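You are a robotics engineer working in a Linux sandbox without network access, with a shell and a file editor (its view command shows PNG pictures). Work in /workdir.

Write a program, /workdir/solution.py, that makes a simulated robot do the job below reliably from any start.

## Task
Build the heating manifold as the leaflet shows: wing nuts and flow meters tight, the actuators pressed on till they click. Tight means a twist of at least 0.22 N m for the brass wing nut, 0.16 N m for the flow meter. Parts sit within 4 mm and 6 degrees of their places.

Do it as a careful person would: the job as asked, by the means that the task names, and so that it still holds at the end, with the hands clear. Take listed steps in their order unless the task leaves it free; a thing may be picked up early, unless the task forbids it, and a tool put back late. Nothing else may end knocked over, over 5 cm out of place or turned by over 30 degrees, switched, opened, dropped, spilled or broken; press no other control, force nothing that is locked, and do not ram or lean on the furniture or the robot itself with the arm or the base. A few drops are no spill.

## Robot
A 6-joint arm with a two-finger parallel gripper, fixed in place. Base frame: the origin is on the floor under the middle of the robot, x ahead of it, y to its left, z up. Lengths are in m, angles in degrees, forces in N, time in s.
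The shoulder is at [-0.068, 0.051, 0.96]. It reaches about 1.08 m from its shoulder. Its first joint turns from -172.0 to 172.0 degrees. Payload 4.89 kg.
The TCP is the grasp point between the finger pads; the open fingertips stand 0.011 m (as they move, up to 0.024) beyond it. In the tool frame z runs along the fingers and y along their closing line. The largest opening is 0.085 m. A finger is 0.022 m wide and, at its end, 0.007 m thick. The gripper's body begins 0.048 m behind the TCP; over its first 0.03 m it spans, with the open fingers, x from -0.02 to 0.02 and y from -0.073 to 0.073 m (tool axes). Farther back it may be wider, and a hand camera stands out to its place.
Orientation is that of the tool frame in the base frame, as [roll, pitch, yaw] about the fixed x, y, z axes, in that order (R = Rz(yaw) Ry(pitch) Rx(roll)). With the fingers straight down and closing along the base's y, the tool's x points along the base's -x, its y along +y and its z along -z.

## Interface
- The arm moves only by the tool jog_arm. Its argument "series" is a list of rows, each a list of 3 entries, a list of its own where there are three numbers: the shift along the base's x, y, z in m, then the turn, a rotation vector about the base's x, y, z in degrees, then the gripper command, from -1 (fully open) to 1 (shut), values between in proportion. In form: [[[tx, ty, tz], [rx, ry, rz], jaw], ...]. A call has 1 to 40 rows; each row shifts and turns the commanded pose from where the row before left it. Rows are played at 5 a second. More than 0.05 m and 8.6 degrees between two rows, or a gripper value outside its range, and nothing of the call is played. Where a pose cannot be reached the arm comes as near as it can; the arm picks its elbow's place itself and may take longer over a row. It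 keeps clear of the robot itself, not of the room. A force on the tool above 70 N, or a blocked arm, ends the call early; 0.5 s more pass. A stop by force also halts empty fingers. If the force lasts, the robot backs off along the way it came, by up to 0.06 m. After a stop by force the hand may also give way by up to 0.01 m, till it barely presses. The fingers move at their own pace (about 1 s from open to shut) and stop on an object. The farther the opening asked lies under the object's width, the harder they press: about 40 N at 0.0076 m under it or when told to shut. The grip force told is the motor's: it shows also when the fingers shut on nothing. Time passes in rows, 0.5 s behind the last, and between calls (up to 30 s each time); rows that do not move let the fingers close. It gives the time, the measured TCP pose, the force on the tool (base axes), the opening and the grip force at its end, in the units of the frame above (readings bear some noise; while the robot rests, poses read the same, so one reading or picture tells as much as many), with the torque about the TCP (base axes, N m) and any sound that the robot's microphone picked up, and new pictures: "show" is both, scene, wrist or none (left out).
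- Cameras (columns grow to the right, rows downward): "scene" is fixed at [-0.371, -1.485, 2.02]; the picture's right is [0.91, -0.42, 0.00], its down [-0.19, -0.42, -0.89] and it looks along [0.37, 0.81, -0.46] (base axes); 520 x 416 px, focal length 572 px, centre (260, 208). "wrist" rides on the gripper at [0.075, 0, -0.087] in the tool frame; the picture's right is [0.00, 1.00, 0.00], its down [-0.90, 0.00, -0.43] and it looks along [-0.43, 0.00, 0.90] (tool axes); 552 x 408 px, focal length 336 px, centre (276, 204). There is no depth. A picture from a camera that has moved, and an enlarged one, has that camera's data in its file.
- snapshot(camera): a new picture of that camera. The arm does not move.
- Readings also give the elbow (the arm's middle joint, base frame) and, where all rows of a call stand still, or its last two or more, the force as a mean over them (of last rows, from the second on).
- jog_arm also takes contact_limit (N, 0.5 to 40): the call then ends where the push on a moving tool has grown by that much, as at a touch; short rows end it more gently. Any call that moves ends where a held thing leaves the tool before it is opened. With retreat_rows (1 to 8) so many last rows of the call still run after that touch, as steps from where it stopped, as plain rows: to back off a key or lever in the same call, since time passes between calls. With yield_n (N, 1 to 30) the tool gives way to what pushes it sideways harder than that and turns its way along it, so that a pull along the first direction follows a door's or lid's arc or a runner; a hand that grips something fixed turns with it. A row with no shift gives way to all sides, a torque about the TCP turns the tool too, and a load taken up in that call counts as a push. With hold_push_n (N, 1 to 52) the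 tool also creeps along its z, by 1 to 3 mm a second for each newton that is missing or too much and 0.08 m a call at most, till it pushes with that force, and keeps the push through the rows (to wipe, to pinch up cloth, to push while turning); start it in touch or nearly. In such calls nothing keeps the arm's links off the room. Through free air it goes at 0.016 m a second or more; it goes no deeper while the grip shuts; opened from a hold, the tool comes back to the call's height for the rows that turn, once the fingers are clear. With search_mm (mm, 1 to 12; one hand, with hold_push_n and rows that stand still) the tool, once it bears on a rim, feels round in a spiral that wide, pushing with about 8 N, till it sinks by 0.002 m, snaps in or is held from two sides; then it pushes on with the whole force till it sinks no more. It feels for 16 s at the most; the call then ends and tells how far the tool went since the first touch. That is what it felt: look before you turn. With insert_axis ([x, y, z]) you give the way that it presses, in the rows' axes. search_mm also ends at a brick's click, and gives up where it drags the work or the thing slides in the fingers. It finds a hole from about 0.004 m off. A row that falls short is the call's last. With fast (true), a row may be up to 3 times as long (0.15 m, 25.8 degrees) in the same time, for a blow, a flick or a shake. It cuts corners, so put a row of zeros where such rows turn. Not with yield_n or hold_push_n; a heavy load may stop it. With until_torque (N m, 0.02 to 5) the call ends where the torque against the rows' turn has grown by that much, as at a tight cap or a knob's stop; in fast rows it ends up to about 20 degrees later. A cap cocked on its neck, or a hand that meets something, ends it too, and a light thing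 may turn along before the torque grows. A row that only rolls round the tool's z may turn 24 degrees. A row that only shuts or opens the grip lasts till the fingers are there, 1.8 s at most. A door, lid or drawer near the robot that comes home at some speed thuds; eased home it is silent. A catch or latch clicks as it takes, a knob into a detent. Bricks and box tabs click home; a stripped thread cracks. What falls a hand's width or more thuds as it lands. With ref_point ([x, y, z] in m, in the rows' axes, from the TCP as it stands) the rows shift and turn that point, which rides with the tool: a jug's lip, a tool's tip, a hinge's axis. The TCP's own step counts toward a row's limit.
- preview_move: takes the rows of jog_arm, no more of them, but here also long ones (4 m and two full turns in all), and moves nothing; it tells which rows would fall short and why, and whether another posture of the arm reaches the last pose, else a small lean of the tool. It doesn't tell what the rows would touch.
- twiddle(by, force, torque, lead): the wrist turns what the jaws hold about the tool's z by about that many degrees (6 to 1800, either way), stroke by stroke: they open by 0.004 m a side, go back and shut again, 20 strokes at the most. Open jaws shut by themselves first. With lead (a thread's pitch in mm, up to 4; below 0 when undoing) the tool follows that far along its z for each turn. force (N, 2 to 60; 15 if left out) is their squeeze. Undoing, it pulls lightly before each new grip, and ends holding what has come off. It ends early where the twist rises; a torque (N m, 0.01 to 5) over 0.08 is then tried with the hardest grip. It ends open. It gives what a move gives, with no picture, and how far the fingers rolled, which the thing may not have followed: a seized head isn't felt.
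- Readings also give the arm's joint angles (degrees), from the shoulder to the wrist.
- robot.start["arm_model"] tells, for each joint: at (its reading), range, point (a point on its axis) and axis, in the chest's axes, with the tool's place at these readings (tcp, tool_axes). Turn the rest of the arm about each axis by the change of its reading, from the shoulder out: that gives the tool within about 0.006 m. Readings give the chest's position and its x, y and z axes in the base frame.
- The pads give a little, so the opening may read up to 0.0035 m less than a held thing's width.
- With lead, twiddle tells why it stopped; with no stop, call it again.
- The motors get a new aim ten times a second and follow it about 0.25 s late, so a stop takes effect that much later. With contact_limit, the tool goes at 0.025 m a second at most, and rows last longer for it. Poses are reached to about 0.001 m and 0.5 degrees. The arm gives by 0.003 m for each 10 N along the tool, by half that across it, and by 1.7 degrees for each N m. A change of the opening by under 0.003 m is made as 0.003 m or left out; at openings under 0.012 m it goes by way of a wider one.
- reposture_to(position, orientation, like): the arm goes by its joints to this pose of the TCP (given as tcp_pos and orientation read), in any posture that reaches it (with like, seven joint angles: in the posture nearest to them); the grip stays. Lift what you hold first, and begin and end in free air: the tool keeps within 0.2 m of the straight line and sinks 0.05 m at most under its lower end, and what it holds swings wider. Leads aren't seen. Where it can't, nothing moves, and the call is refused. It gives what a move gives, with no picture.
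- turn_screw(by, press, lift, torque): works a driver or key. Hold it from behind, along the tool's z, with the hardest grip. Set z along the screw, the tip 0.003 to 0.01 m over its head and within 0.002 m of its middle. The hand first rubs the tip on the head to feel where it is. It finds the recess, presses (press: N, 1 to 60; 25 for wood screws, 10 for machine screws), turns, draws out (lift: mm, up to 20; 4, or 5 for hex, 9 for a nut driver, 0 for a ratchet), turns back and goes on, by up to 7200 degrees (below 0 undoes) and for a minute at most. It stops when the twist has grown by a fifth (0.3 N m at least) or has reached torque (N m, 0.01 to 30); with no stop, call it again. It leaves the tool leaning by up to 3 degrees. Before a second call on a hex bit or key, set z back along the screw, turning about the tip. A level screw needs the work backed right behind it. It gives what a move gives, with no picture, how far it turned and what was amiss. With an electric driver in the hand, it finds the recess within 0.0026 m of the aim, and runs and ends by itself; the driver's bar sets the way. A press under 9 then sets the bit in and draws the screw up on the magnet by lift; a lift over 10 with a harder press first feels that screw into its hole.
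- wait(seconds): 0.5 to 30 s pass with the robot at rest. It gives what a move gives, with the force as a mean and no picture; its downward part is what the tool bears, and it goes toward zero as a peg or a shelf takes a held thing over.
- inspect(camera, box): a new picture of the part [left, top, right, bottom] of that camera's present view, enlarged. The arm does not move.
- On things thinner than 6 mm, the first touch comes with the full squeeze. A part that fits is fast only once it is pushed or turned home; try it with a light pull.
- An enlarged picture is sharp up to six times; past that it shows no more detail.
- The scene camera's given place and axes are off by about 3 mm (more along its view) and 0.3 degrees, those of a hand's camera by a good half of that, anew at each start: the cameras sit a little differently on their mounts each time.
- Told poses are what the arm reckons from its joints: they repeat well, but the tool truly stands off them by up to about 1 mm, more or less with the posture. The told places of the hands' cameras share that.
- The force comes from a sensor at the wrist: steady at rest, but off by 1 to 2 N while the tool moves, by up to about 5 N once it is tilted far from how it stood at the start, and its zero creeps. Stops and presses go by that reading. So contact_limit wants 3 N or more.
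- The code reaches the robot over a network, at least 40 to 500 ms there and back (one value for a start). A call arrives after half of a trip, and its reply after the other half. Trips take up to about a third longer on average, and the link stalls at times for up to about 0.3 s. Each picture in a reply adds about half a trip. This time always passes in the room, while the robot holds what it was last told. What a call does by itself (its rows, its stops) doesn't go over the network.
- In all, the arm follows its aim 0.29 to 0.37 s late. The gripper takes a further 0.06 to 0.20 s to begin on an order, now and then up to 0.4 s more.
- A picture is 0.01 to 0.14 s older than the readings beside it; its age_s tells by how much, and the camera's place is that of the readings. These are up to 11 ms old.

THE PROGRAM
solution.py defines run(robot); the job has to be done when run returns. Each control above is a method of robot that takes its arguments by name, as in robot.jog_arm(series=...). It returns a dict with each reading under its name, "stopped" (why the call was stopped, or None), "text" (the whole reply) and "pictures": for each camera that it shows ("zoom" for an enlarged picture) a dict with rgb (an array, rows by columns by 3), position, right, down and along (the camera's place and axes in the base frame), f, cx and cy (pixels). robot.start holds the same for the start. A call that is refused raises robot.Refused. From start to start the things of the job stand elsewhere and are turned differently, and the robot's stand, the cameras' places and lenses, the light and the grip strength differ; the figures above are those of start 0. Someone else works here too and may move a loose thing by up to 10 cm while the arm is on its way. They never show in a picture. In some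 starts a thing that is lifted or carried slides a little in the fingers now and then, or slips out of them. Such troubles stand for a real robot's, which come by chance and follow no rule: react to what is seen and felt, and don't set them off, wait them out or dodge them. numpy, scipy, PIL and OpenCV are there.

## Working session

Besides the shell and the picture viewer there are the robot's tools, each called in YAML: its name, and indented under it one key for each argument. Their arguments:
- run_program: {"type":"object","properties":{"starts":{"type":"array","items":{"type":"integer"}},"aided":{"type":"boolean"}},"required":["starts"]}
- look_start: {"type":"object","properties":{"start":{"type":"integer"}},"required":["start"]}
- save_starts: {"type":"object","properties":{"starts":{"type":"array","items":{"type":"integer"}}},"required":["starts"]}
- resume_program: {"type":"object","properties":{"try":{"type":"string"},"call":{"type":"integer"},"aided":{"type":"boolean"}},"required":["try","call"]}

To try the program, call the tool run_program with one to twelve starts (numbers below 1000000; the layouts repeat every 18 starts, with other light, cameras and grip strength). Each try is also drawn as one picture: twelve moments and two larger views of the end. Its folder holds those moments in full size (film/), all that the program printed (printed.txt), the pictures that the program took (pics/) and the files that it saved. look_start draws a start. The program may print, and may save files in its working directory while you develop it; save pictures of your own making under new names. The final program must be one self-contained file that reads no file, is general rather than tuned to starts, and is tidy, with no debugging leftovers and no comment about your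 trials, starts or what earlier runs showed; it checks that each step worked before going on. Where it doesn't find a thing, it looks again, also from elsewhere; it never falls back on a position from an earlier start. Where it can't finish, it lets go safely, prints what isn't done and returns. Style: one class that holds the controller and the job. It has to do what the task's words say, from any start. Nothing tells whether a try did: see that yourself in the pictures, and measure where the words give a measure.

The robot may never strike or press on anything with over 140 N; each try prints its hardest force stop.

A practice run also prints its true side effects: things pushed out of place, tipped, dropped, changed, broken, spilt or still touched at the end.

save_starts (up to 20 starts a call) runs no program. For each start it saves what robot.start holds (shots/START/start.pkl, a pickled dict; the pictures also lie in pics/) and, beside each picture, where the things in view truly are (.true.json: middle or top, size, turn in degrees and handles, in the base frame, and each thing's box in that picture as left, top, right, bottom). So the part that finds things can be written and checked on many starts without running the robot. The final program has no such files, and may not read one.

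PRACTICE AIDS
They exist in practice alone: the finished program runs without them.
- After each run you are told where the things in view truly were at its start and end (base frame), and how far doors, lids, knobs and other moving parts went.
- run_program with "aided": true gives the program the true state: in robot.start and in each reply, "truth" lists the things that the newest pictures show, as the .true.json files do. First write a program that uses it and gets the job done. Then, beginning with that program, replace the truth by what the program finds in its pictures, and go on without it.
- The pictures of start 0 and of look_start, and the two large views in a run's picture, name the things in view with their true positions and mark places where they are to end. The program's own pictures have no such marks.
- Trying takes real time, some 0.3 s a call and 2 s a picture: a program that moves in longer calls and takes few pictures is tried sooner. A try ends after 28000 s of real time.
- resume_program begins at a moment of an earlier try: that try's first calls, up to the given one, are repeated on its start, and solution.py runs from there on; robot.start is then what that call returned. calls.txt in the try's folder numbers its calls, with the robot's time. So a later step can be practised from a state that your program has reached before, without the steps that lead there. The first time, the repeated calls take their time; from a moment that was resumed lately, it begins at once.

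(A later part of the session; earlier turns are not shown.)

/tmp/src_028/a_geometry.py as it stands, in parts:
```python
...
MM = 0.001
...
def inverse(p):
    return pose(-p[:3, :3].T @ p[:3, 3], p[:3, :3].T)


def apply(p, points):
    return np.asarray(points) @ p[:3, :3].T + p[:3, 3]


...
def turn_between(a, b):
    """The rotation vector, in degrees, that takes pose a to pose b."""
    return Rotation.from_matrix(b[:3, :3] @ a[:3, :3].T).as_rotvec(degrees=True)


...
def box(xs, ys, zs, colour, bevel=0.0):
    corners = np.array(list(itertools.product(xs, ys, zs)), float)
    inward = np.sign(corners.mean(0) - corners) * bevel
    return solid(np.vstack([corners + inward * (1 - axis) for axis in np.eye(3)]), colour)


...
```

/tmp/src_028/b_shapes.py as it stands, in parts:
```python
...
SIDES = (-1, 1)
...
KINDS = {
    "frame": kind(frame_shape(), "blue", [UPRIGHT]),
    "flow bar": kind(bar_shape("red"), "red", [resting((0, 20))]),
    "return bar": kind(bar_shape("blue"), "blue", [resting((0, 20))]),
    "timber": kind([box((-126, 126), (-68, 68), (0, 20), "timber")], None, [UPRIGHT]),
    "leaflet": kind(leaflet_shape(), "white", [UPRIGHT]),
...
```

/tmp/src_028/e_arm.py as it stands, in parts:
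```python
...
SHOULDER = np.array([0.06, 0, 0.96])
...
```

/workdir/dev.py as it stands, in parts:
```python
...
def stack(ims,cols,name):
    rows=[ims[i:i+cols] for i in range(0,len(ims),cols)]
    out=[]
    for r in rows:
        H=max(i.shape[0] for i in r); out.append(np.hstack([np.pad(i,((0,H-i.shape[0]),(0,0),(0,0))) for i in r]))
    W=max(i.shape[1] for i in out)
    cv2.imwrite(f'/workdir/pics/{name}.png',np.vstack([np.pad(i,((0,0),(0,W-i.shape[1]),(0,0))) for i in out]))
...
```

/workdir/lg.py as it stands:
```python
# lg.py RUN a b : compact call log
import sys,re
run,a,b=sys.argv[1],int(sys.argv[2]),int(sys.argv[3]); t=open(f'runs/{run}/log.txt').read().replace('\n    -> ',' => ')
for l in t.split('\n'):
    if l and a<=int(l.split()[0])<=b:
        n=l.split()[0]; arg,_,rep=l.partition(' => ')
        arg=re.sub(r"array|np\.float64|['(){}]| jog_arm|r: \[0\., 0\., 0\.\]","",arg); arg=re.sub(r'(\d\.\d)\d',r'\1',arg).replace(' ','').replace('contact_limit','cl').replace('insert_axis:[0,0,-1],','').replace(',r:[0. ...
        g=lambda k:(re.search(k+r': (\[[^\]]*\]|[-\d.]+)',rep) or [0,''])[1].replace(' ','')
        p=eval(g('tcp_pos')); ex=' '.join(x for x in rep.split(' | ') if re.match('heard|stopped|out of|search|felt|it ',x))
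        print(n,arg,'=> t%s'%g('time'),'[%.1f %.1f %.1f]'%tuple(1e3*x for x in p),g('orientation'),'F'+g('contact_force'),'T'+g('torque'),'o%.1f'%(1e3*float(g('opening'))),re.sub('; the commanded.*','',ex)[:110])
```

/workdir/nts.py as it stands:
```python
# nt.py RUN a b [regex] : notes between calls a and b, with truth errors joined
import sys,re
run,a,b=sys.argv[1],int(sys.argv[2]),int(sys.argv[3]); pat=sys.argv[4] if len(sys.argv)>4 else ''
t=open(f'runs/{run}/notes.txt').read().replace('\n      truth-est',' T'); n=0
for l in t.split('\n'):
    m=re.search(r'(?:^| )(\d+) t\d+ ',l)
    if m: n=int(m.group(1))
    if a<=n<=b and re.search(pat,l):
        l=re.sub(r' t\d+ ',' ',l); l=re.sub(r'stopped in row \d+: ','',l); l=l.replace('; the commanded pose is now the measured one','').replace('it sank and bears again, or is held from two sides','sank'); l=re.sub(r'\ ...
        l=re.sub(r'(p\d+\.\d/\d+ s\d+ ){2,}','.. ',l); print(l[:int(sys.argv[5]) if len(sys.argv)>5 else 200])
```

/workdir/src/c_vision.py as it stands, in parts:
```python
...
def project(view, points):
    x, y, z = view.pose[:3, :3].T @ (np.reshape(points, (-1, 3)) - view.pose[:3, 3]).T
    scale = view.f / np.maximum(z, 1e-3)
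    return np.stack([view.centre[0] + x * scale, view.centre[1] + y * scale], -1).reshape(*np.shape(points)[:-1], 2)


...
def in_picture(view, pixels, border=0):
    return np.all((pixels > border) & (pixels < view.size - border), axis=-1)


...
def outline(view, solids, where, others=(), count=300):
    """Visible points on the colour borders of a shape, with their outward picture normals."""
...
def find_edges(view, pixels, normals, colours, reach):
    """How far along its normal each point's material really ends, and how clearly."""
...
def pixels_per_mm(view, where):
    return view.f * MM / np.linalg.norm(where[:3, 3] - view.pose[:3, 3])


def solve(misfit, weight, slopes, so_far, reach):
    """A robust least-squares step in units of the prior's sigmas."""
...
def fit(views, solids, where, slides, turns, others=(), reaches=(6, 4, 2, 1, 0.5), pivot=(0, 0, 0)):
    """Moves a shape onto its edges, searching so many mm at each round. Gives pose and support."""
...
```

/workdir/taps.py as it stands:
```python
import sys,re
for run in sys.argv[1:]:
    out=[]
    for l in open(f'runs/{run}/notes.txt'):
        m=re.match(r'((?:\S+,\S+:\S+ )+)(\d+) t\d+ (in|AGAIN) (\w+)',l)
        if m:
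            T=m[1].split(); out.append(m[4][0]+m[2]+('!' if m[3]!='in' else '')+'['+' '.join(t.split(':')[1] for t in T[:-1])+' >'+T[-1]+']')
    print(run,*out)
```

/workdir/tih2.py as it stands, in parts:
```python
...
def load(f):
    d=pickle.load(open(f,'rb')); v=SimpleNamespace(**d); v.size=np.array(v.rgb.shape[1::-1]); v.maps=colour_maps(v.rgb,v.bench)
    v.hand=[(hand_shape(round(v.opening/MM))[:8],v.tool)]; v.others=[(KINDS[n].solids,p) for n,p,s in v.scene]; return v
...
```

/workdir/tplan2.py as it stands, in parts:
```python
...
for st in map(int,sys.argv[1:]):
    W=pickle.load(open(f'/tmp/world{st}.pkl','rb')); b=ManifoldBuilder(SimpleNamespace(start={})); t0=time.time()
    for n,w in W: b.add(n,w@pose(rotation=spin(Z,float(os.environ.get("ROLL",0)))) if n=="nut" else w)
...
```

```bash
cd /workdir && python3 lg.py 028_start9 184 205 | cut -c1-210; python3 taps.py 028_start3 028_start5 028_start6 028_start7 028_start9 2>&1 | cut -c1-420 | head -30
```

```text
184 show:wrist,n1,d:[0.,0.,0.],jaw:1.0 => t364.5 [419.3 703.4 877.8] [179.7,-44.6,-48.8] F[-1.1,0.3,-0.3] T[-0.04,-0.11,0.05] o38.8 
185 cl:6,n1,d:[-4.5,-2.1,-18.7],r:[0.0,-0.2,0.1],jaw:1.0 => t366.3 [414.8 701.5 859.1] [179.7,-44.6,-48.8] F[-0.2,-0.3,-0.1] T[0.01,-0.01,0.03] o38.8 
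186 cl:4,n4,d:[-0.0,-0.2,-13.8],r:[0.0,-0.2,0.1],jaw:1.0 => t367.8 [414.7 701.4 853.3] [-179.8,-44.9,-49.2] F[-0.3,0.2,0.4] T[-0.03,-0.08,0.02] o38.8 stopped in row 4: the force on the tool changed by as much a
187 hold_push_n:5.9,n3,d:[0.,0.,0.],jaw:1.0 => t369.2 [414.7 701.9 853.2] [-179.7,-45.3,-49.3] F[-0.5,-2.6,6.7] T[-0.15,-0.15,-0.04] o38.8 
188 n1,d:[0.,0.,5.],jaw:1.0 => t370.2 [415.2 701.7 854.9] [-179.7,-44.6,-48.8] F[-0.4,-0.2,-0.2] T[0.01,-0.06,0.01] o38.8 
189 cl:6,n1,d:[2.7,2.3,1.4],r:[-0.2,0.0,-0.2],jaw:1.0 => t371.2 [417.3 703.8 857.2] [-179.7,-44.7,-49.4] F[-0.8,-0.4,-1.0] T[-0.04,-0.15,0.05] o38.8 
190 cl:6,n1,d:[0.6,0.2,-0.8],r:[-0.1,0.1,0.3],jaw:1.0 => t372.2 [418.0 704.8 855.8] [179.8,-45.1,-48.5] F[-0.7,-0.3,-0.8] T[-0.04,-0.1,0.06] o38.8 
191 cl:4,n4,d:[-0.0,-0.7,-10.5],r:[0.3,0.1,-0.2],jaw:1.0 => t373.8 [418.5 703.8 852.9] [179.7,-45.2,-48.5] F[-0.5,0.4,0.3] T[-0.07,-0.07,0.04] o38.4 stopped in row 4: the force on the tool changed by as much as
192 hold_push_n:5.2,n3,d:[0.,0.,0.],jaw:1.0 => t375.2 [418.6 703.8 853.0] [-180.0,-45.0,-49.2] F[-0.9,-1.0,6.4] T[-0.16,-0.07,0.08] o38.4 
193 n1,d:[0.,0.,5.3],jaw:1.0 => t376.2 [418.6 703.7 854.9] [-179.8,-44.8,-49.3] F[-0.9,0.0,-1.0] T[-0.07,-0.15,0.03] o38.4 
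194 cl:6,n1,d:[-0.6,1.5,1.4],r:[-0.0,0.1,0.2],jaw:1.0 => t377.2 [417.8 705.6 856.8] [179.7,-44.4,-48.5] F[-1.0,-0.4,-0.8] T[-0.03,-0.15,0.07] o38.4 
195 cl:4,n4,d:[0.1,-0.3,-11.5],r:[-0.0,-0.3,-0.1],jaw:1.0 => t378.5 [417.7 705.5 854.5] [179.6,-44.5,-48.4] F[-0.4,0.0,0.4] T[-0.02,-0.08,0.03] o38.4 stopped in row 3: the force on the tool changed by as much a
196 hold_push_n:5.2,n3,d:[0.,0.,0.],jaw:1.0 => t379.9 [417.4 705.6 854.3] [179.8,-45.0,-48.5] F[-1.0,-1.5,6.3] T[-0.16,-0.18,0.03] o38.4 
197 n1,d:[0.,0.,5.],jaw:1.0 => t380.9 [417.5 705.6 856.2] [179.8,-45.0,-48.5] F[-0.8,-0.1,-0.9] T[-0.07,-0.13,0.05] o38.4 
198 cl:6,n1,d:[2.0,-0.3,1.1],r:[0.3,0.0,-0.2],jaw:1.0 => t381.9 [419.8 705.4 857.0] [179.7,-44.2,-49.0] F[-1.1,0.0,-0.8] T[-0.09,-0.15,0.05] o38.4 
199 cl:6,n1,d:[-0.2,-0.1,0.3],r:[-0.2,-0.4,0.3],jaw:1.0 => t382.9 [419.4 704.5 858.2] [-179.7,-44.6,-48.8] F[-1.1,0.1,-0.8] T[-0.09,-0.16,0.05] o38.4 
200 cl:4,n4,d:[0.1,0.7,-12.9],r:[-0.2,0.0,-0.2],jaw:1.0 => t384.4 [419.6 705.4 854.5] [-179.7,-44.7,-48.9] F[-1.1,-0.3,0.3] T[0.0,-0.1,0.07] o38.4 stopped in row 4: the force on the tool changed by as much as w
201 hold_push_n:5.2,n3,d:[0.,0.,0.],jaw:1.0 => t385.8 [419.6 705.5 854.4] [-179.6,-45.0,-48.9] F[-1.3,-0.9,6.1] T[-0.16,-0.17,0.04] o38.4 
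202 n1,d:[0.,0.,5.],jaw:1.0 => t386.8 [419.3 704.7 856.2] [-179.6,-45.0,-48.9] F[-0.6,-0.1,-0.8] T[-0.04,-0.1,0.04] o38.4 
203 cl:6,n1,d:[-2.5,-1.0,1.3],r:[0.0,0.4,-0.2],jaw:1.0 => t387.8 [417.3 703.7 857.6] [179.9,-44.6,-49.1] F[-0.4,0.4,-0.3] T[-0.05,-0.03,-0.02] o38.4 
204 cl:4,n4,d:[-0.5,-0.0,-12.3],r:[-0.0,-0.1,0.2],jaw:1.0 => t389.2 [418.1 703.8 853.2] [179.8,-44.6,-49.0] F[-0.1,0.2,0.3] T[-0.02,-0.08,0.08] o38.4 stopped in row 4: the force on the tool changed by as much a
205 hold_push_n:5.7,n3,d:[0.,0.,0.],jaw:1.0 => t390.6 [418.0 703.9 853.1] [179.8,-45.0,-49.0] F[1.9,-0.8,7.8] T[-0.27,-0.16,0.09] o38.4 
028_start3 f40[ >0.7,0.1:0.3] r53[ >-0.4,0.2:0.8] c67[ >0.1,-0.1:-0.9] c79[ >0.3,-0.0:-0.9] n95[1.7 >0.2,-0.4:-1.2] n165[2.5 >-0.2,-0.4:-0.1] m225[2.6 >-0.3,-0.0:-0.2] m258[2.8 >-0.8,0.1:0.1] m315[3.1 >-0.8,-0.4:0.4] m376[2.5 >-0.2,-0.6:0.1] r420[ >-0.8,0.0:0.4] r432[ >0.0,0.1:-0.0] r444[ >0.6,0.2:0.1] r458[ >0.9,-0.0:0.6] a475[4.9 >-0.5,0.1:-1.7] a496[5.6 >-0.4,0.6:-1.1] a529[5.8 >-0.5,0.8:0.1] a563[5.3 >0.2,-0.0:-1
028_start5 f53[ >0.0,-0.3:-0.6] r67[ >0.1,0.0:-0.5] c80[ >0.0,-0.2:-2.2] c93[ >0.5,-0.3:-2.1] n114[1.5 1.7 >-1.5,0.3:-0.8] n202[2.0 >-0.4,0.4:-0.3] m259[2.3 >-0.4,-0.1:-0.7] m295[2.8 >0.1,0.3:-0.3] m358[1.5 >-0.3,0.2:-1.5] m415[2.2 >-0.7,0.2:-0.7] r457[ >0.3,-0.4:-0.4] r470[ >0.1,-0.4:-0.7] r545![25.7 21.9 25.6 19.2 25.2 20.0 24.3 16.6 24.1 19.5 15.1 23.4 21.2 >0.8,-0.1:14.4] r551[ >-0.1,0.2:1.7] r626![34.0 32.3 33.7
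028_start6 f52[ >0.1,0.1:0.2] r66[ >0.2,-0.1:-0.5] c89[17.0 17.6 >0.0,-1.6:-1.7] c172![28.4 28.2 28.1 28.3 28.3 28.1 28.2 28.2 27.9 27.9 28.1 28.0 27.8 >-1.7,2.3:27.8] c240![28.1 28.0 28.1 28.0 28.0 28.1 27.8 27.9 28.0 27.9 26.6 27.9 27.8 >-2.0,-1.0:27.8] c308![27.8 27.7 27.9 27.9 27.6 27.8 27.6 27.6 27.5 27.5 27.7 27.7 27.7 >3.6,0.3:27.4] c334[ >0.1,-0.0:-1.6] n350[2.9 >-0.0,-0.5:0.6] n425[3.0 3.1 3.0 2.8 >1.9,-0.2:
028_start7 f40[ >0.2,0.3:0.1] r54[ >-0.4,0.4:-0.5] c77[ >0.4,0.3:-1.2] c101[ >0.0,-0.0:-1.3] n119[2.1 >-0.1,-0.2:-0.5] n180[2.7 >0.0,-0.4:-0.3] m232[2.9 >-0.6,-0.4:-0.2] m266[3.1 >-0.4,-0.4:0.0] m312[3.1 >-0.5,0.2:-0.2] m373[2.7 >-0.5,-0.6:-0.4] r421[30.0 >-0.4,-0.7:-0.3] r434[ >0.3,-0.5:0.0] r447[ >0.4,0.1:0.0] r459[ >0.0,-0.5:0.2] a476[5.5 >-0.3,0.3:-1.3] a498[5.0 >0.0,0.9:-1.7] a521[5.6 >-0.4,0.8:-1.1] a543[5.1 >-
028_start9 f117[ >0.5,-0.5:-0.5] r131[ >0.2,0.2:-0.2] c163[12.8 17.6 16.1 16.2 >-1.2,-2.1:-3.0] c175[ >0.2,0.3:4.8] n250![2.2 1.9 3.2 3.3 2.0 2.5 3.6 3.8 3.1 3.8 3.7 3.5 2.4 >-0.1,-1.0:3.1] n297[2.5 2.3 3.5 2.4 3.3 2.9 2.1 3.8 3.9 >-0.3,-2.3:1.8] n399[2.5 >0.1,-0.3:-0.1] m465[1.6 0.8 1.3 >-0.4,1.7:-1.5] m499[2.0 >-0.3,0.3:-0.2] m560[0.2 -0.4 0.0 -0.2 >-0.2,1.5:-2.7] m625[2.4 >0.1,-0.3:-0.7] r668[ >0.2,0.4:0.1] r681[ 
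```

```bash
cd /workdir && export OMP_NUM_THREADS=1 OPENBLAS_NUM_THREADS=1 && cat > lay.py <<'E'
from dev import *
ims=[]
for st in map(int,sys.argv[1:]):
    W=pickle.load(open(f'/tmp/world{st}.pkl','rb')); F=W[0][1]; im=np.full((330,520,3),235,np.uint8)
    a=F[:3,1]*np.sign(F[:3,1]@(F[:3,3]-SHOULDER)); r=np.cross(a,Z)
    P=lambda p:np.stack([260+(np.atleast_2d(p)-F[:3,3])@r*400,170-(np.atleast_2d(p)-F[:3,3])@a*400],-1).astype(np.int32)
    C={'red':(0,0,220),'blue':(220,80,0),'brass':(0,170,220),'black':(0,0,0),'white':(255,255,255),'timber':(60,110,160),'wood':(90,150,200)}
    for n,w in W:
        for s in KINDS[n].solids:
            h=cv2.convexHull(P(apply(w,s.corners))); cv2.fillConvexPoly(im,h,C.get(s.colour,(150,150,150))); cv2.polylines(im,[h],True,(90,90,90))
    for R in (.45,.9): cv2.circle(im,tuple(map(int,P(SHOULDER)[0])),int(R*400),(0,160,0))
    cv2.putText(im,str(st),(5,20),0,.6,(0,0,0)); ims.append(im)
stack(ims,3,'lay')
E
timeout 200 python3 lay.py 0 3 5 9 13 14; python3 -c "
import json;d=json.load(open('/workdir/start0/pics/000_scene.json'));print(d)"; ls runs/028_start9/film | head -20
```

```text
{'position': [-0.371, -1.485, 2.02], 'right': [0.909, -0.4168, 0.0], 'down': [-0.1936, -0.4221, -0.8857], 'along': [0.3692, 0.805, -0.4643], 'f': 571.5, 'cx': 260.0, 'cy': 208.0, 'age_s': 0.122}
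00_0s.png
01_59s.png
02_166s.png
03_262s.png
04_403s.png
05_770s.png
06_960s.png
07_1311s.png
08_1614s.png
09_1986s.png
10_2707s.png
11_2887s.png
```

View /workdir/pics/lay.png

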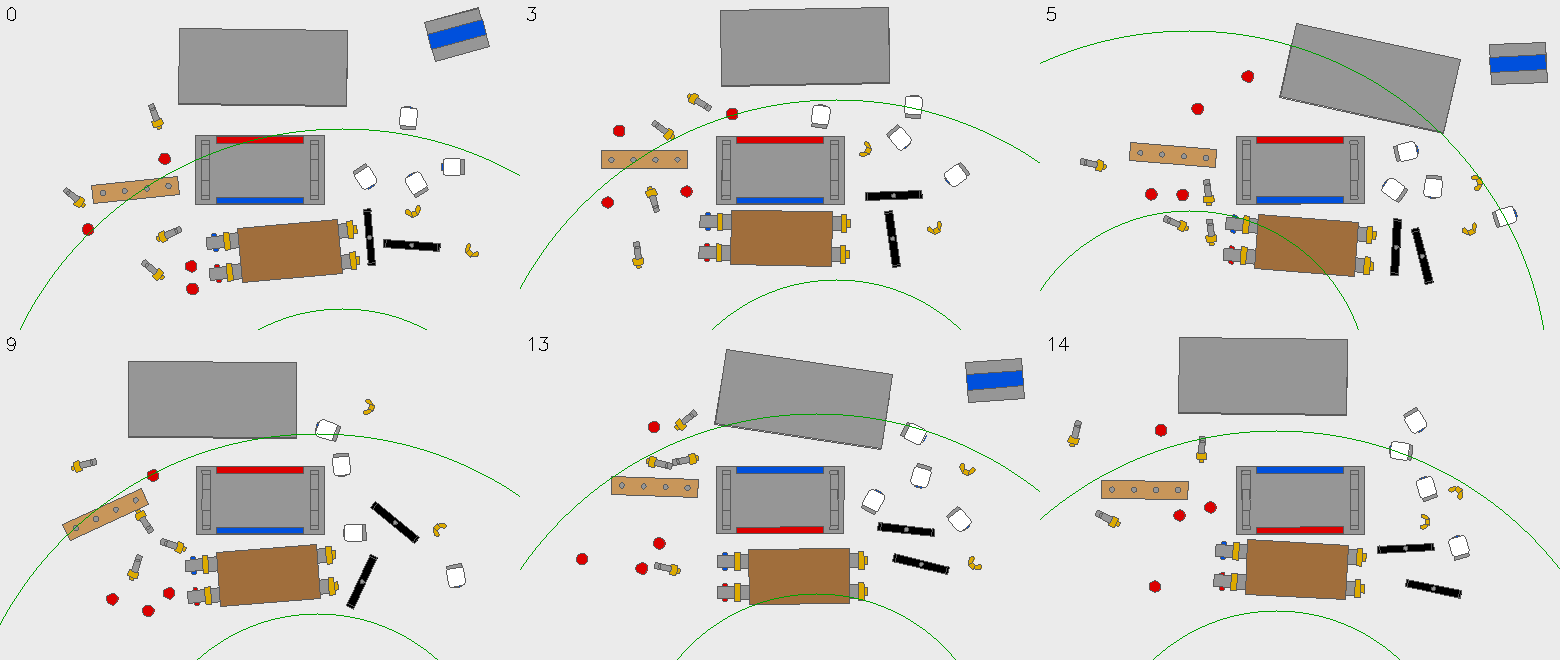

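View /workdir/runs/028_start9/film.png

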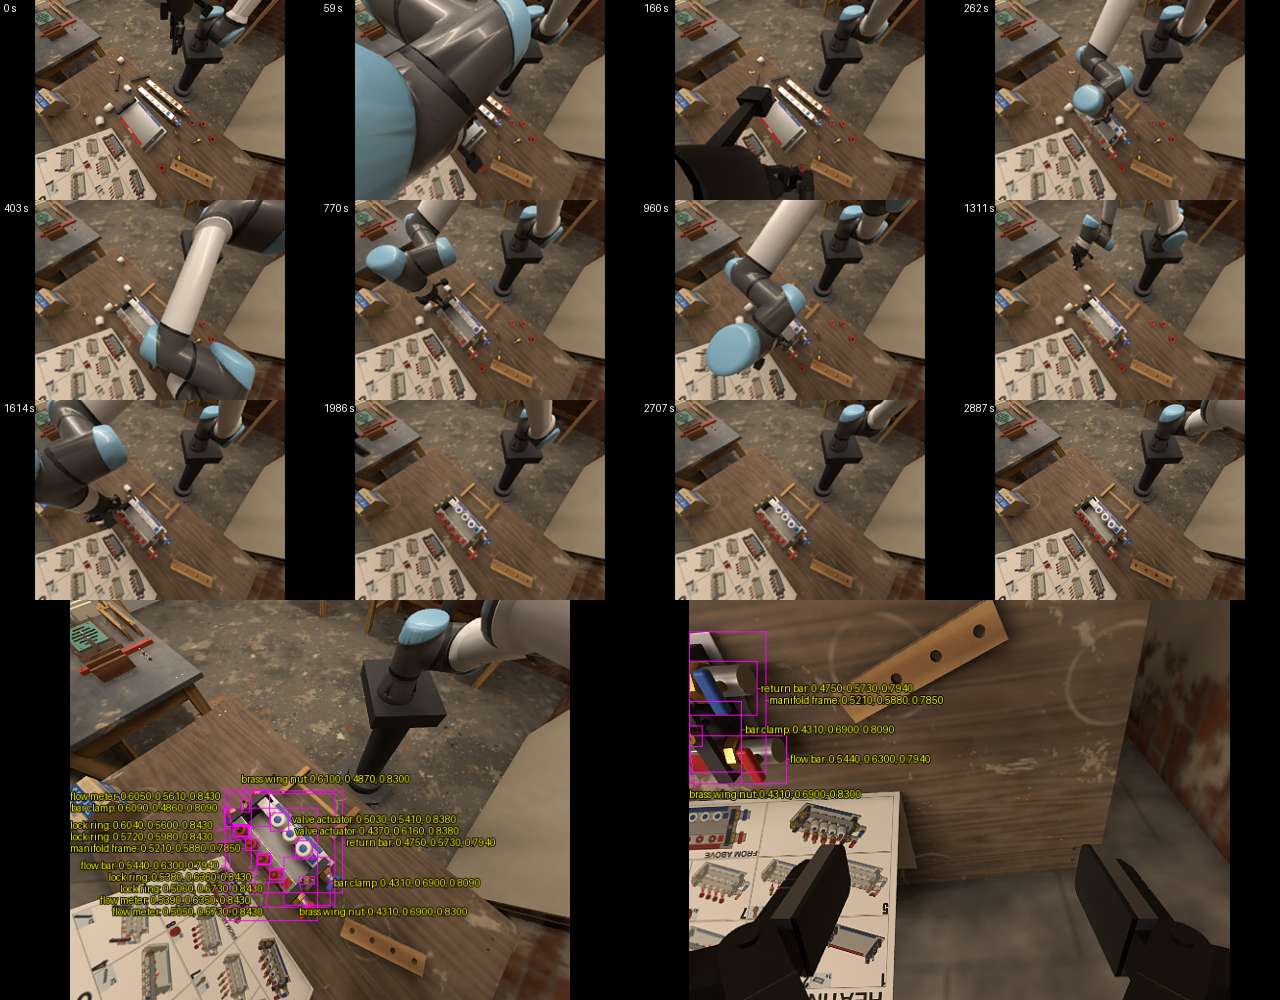

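```bash
cd /workdir && python3 nts.py 026_start14 300 345 '' 220 | cut -c1-220; python3 lg.py 026_start14 331 338 | cut -c1-200; python3 - <<'E'
import pickle,glob,numpy as np
for n in sorted(glob.glob('/workdir/runs/026_start14/v3[2-4]*.pkl')):
    d=pickle.load(open(n,'rb')); print(n[-8:],[ (q['centre'],q.get('size')) for q in d['truth'] if q['name']=='flow meter'])
print([ (n,p[:3,3].round(3)) for n,p,s in d['scene']][:4])
E
```

```text
301 height meter 0.62
312 SEARCH [0.3 1.2 0.5] sank
312 height meter 0.48
317 AGAIN meter
320 inhand meter 0.33 [-0. -0. 0.] T meter [-0.9 -1.5 1.2]
320 base 0.69 [0.1 0. -0. ] 0.01 T frame [-0.7 -0.6 -0.1]
324 height meter 1.23
334 window -160 160
337 base 0.58 [-0.4 -0.3 -0. ] 0.08 T frame [-0.8 -0.6 -0.1]
337 on top meter 0.08 [0. -0.3 0. ] -7.81 T meter [36.8 38.5 -69.8]
337 TROUBLE the meter is not in its seat
340 base 0.42 [0.6 -0.9 -0. ] -0.36 T frame [-0.4 -0.3 -0.1]
331 cl:4,n1,d:[0.,3.,0.],jaw:1.0 => t720.5 [622.9 381.2 839.9] [179.1,-52.9,46.0] F[2.5,-2.6,-3.1] T[0.41,-0.15,0.16] o25.5 stopped in row 1: the force on the tool changed by as much as was asked
332 cl:4,n1,d:[0.,-3.,0.],jaw:1.0 => t721.5 [622.0 379.5 839.9] [-179.7,-52.9,45.1] F[2.0,-0.6,-0.9] T[0.52,-0.07,0.3] o25.5 
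333 n1,d:[0.,0.,0.],jaw:0.1 => t722.9 [622.4 378.5 838.9] [-179.7,-52.9,45.1] F[1.5,-1.1,-3.5] T[0.42,-0.1,0.17] o36.1 
334 n3,d:[0.1,-0.1,60.],jaw:0.1 => t724.2 [622.4 378.4 899.0] [-179.7,-52.8,45.1] F[1.4,-1.2,-2.9] T[0.37,-0.07,0.16] o36.1 
335 n40,d:[23.6,17.2,72.0],r:[-125.5,-64.5,236.0],jaw:0.1 => t733.1 [645.6 396.1 971.6] [-173.6,-0.5,-35.7] F[0.4,-0.8,-1.2] T[0.13,0.06,0.01] o36.1 
336 n9,d:[-11.5,-3.4,-59.3],r:[-6.3,2.5,38.9],jaw:0.1 => t735.7 [634.4 392.7 912.2] [179.9,0.0,3.4] F[0.3,-0.8,0.0] T[0.11,0.05,0.03] o36.1 
337 show:wrist,n1,d:[0.,0.,0.],jaw:0.1 => t736.6 [634.5 392.7 912.4] [179.9,0.0,3.4] F[0.3,-0.7,0.0] T[0.09,0.04,0.02] o36.1 
338 n2,d:[-0.0,0.1,60.],jaw:0.1 => t737.9 [634.3 392.9 972.2] [-180.0,-0.1,3.4] F[0.2,-0.8,-0.8] T[0.11,0.03,0.0] o36.1 
v320.pkl [([0.634, 0.391, 0.877], [0.026, 0.026, 0.064])]
v337.pkl [([0.671, 0.43, 0.779], [0.026, 0.026, 0.064])]
v340.pkl [([0.525, 0.737, 0.752], [0.026, 0.026, 0.064]), ([0.671, 0.43, 0.779], [0.026, 0.026, 0.064])]
v342.pkl [([0.671, 0.43, 0.779], [0.026, 0.026, 0.064])]
v344.pkl [([0.525, 0.737, 0.752], [0.026, 0.026, 0.064]), ([0.671, 0.43, 0.779], [0.026, 0.026, 0.064])]
v346.pkl [([0.328, 0.986, 0.752], [0.026, 0.026, 0.064]), ([0.525, 0.737, 0.752], [0.026, 0.026, 0.064]), ([0.671, 0.43, 0.779], [0.026, 0.026, 0.064]), ([0.236, 0.778, 0.752], [0.026, 0.026, 0.064])]
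v348.pkl [([0.328, 0.986, 0.752], [0.026, 0.026, 0.064]), ([0.525, 0.737, 0.752], [0.026, 0.026, 0.064])]
[('frame', array([0.613, 0.475, 0.741])), ('return bar', array([0.645, 0.507, 0.775])), ('flow bar', array([0.581, 0.444, 0.775])), ('leaflet', array([0.696, 0.695, 0.74 ]))]
```

```bash
cd /workdir && export OMP_NUM_THREADS=1 OPENBLAS_NUM_THREADS=1 && cat > maps.py <<'E'
from tih2 import *
ims=[]
for f in sys.argv[1:]:
    v=load(f'runs/{f}.pkl'); ims.append(cv2.resize(v.rgb[::-1,::-1,::-1].copy(),None,fx=.6,fy=.6,interpolation=cv2.INTER_AREA))
    for c in ('brass','red','white','black'): ims.append(cv2.resize(np.repeat((255*v.maps[c][::-1,::-1,None]).astype(np.uint8),3,2),None,fx=.6,fy=.6,interpolation=cv2.INTER_AREA))
stack(ims,5,'maps')
E
ls runs/028_start9/v78*; ls runs/028_start6/v3[01]*; ls runs/028_start5/v7[0-9]*|head -3; timeout 100 python3 maps.py 026_start14/v340 026_start14/v342 028_start9/v783 028_start9/v785; python3 -c "
import pickle;d=pickle.load(open('/workdir/runs/026_start14/v340.pkl','rb'));print([q for q in d['truth'] if q['name']=='flow meter'])"
```

```text
runs/028_start9/v783.pkl
runs/028_start9/v785.pkl
runs/028_start9/v787.pkl
runs/028_start9/v789.pkl
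runs/028_start6/v312.pkl
runs/028_start6/v319.pkl
runs/028_start5/v772.pkl
runs/028_start5/v778.pkl
runs/028_start5/v780.pkl
[{'name': 'flow meter', 'centre': [0.525, 0.737, 0.752], 'size': [0.026, 0.026, 0.064], 'yaw': 45.0, 'tilt': 98, 'foot_top_z': [0.735, 0.769]}, {'name': 'flow meter', 'centre': [0.671, 0.43, 0.779], 'size': [0.026, 0.026, 0.064], 'yaw': 56.0, 'tilt': 180, 'foot_top_z': [0.747, 0.811]}]
```

View /workdir/pics/maps.png

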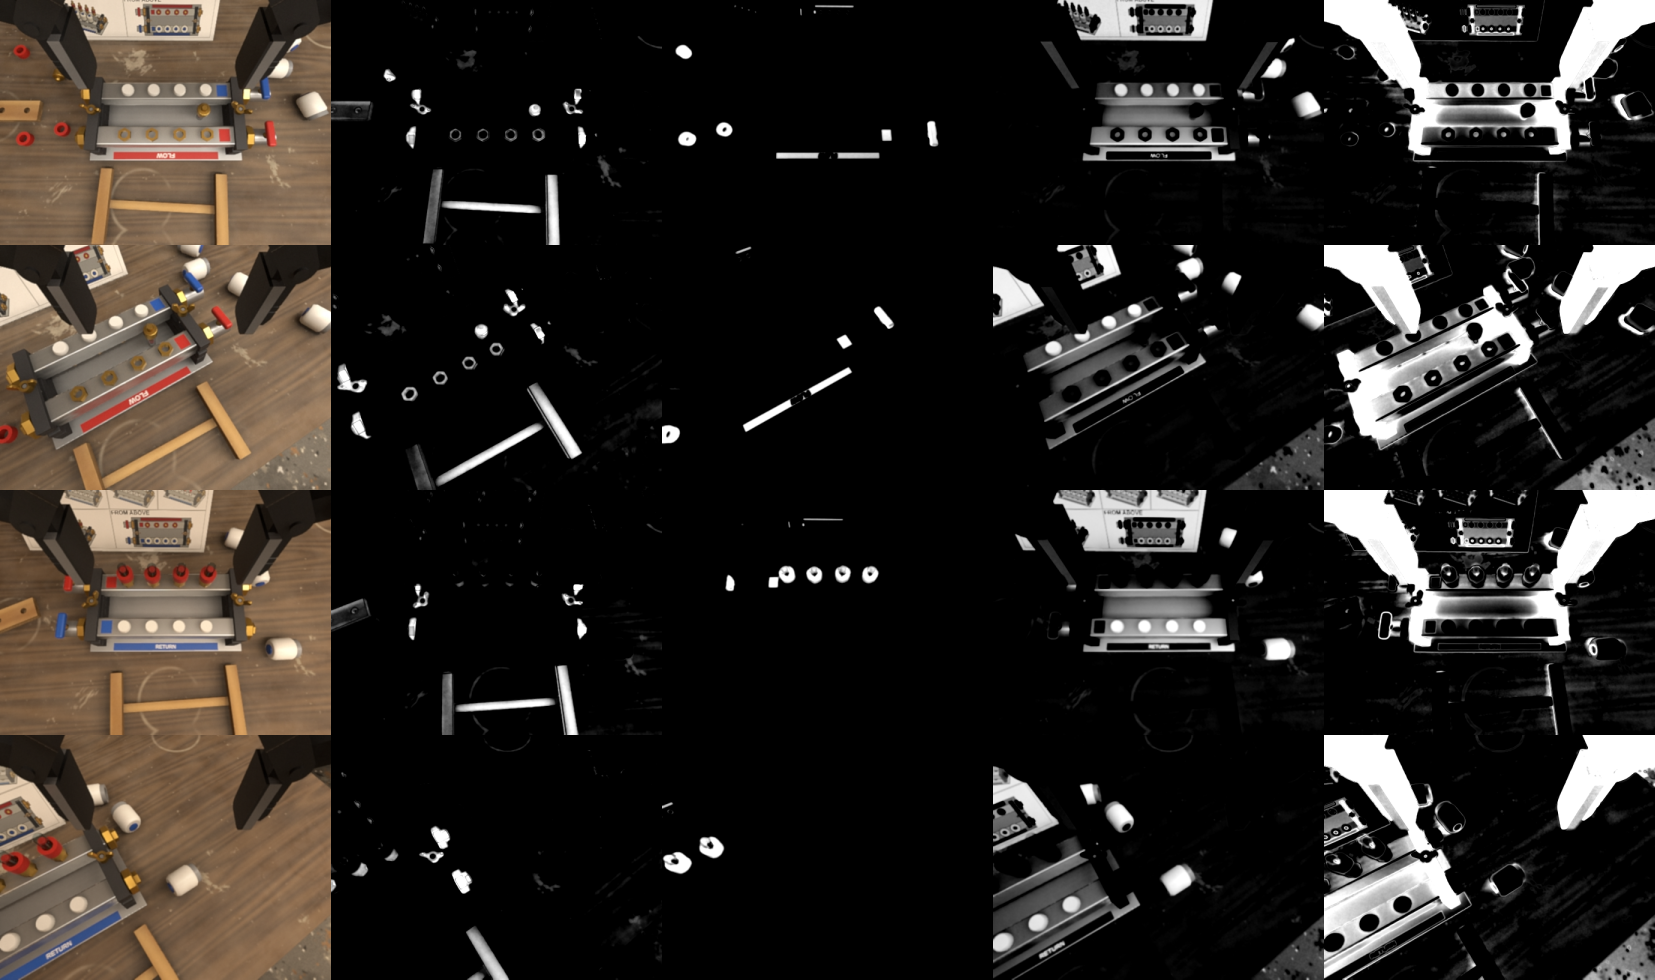

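```bash
cd /workdir && export OMP_NUM_THREADS=1 OPENBLAS_NUM_THREADS=1 && cat > tim.py <<'E'
from tih2 import *
from scipy.optimize import minimize
def shape(p):
    xo,xi,yl,h,yc,hc=p
    return [box((k*xi,k*xo),(-yl,yl),(0,h),'wood') for k in SIDES]+[box((-xi,xi),(-yc,yc),(0,hc),'wood')]
for run,ns in (('026_start14',range(338,420)),('028_start9',range(781,860)),('028_start6',range(100,340))):
    V=[]
    for n in ns:
        f=f'runs/{run}/v{n:03d}.pkl'
        if os.path.exists(f):
            d=pickle.load(open(f,'rb')); T=[p for m,p,s in d['scene'] if m=='timber']
            v=SimpleNamespace(**d); v.size=np.array(v.rgb.shape[1::-1])
            if T and in_picture(v,project(v,apply(T[0],[(-.12,0,0),(.12,0,0)])),10).all() and len(V)<7: V.append(load(f)); W=T[0]
    if not V: continue
    p=np.array([125,103,68,20,8,12.]); oth=[(KINDS[m].solids,q) for m,q,s in V[0].scene if m!='timber']
    w=W
    for reach in (8,5,3,2,1.5):
        w,s=fit(V,shape(p),w,(10*X,10*Y),(5*Z,),oth,(reach,))
        rows=[];rhs=[]
        for v in V:
            P,px,nr,col=outline(v,shape(p),w,oth)
            if len(P)<5: continue
            m,wt=find_edges(v,px,nr,col,max(2.5,reach*pixels_per_mm(v,w)))
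            L=apply(inverse(w),P)/MM; D=np.zeros((len(P),6,3)); rail=np.abs(L[:,0])>p[1]-.01
            D[:,0,0]=np.sign(L[:,0])*(abs(abs(L[:,0])-p[0])<.01); D[:,1,0]=np.sign(L[:,0])*(abs(abs(L[:,0])-p[1])<.01)
            D[:,2,1]=np.sign(L[:,1])*(abs(abs(L[:,1])-p[2])<.01); D[:,3,2]=rail*(abs(L[:,2]-p[3])<.01)
            D[:,4,1]=np.sign(L[:,1])*(abs(abs(L[:,1])-p[4])<.01)*~rail; D[:,5,2]=~rail*(abs(L[:,2]-p[5])<.01)
            J=np.stack([((project(v,P+D[:,k]@w[:3,:3].T*MM)-px)*nr).sum(1) for k in range(6)],1)
            q=np.sqrt(wt/(1+(m/2)**2)); rows.append(J*q[:,None]); rhs.append(m*q)
        J,r=np.vstack(rows),np.concatenate(rhs); p=p+np.linalg.solve(J.T@J+.3*np.eye(6),J.T@r)
    print(run,len(V),p.round(1),round(s,2),(inverse(W)@w)[:3,3]/MM,turn_between(W,w))
E
timeout 300 python3 tim.py; grep -h " tight " runs/02[368]_start*/notes.txt | sed 's/.* tight //' | cut -d' ' -f1 | sort -n | tr '\n' ' '
```

```text
026_start14 7 [125.7 104.8  67.7  19.9   8.    6.7] 0.87 [-1.2003 -0.8475  0.    ] [ 0.      0.     -0.1146]
028_start9 7 [125.8 104.5  67.   19.7   8.5   5. ] 0.86 [-1.4539 -0.8674  0.    ] [ 0.      0.     -0.2429]
028_start6 7 [125.3 104.5  67.6  19.1   8.    4.6] 0.76 [-1.1436 -0.007   0.    ] [0.    0.    0.047]
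1070 1073 1073 1074 1074 1074 1075 1075 1075 1076 1076 1076 1076 1076 1077 1077 1077 1077 1077 1078 1078 1078 1078 1078 1078 1079 1079 1079 1080 1080 1081 1082 1082 1082 1083 1084 1084 1084 1085 1086 1087 1087 1087 1089 1091 1091 1092 1098 1100 1104 1128 1136 1136 1144 2141 2142 2143 2143 2146 2148 2155 2156 2156 2156 2158 2173 2189 2190 2191 2193 2194 2194 2194 2194 2195 2195 2196 2196 2196 2197 2200 2211 2251 2258 2261 
```

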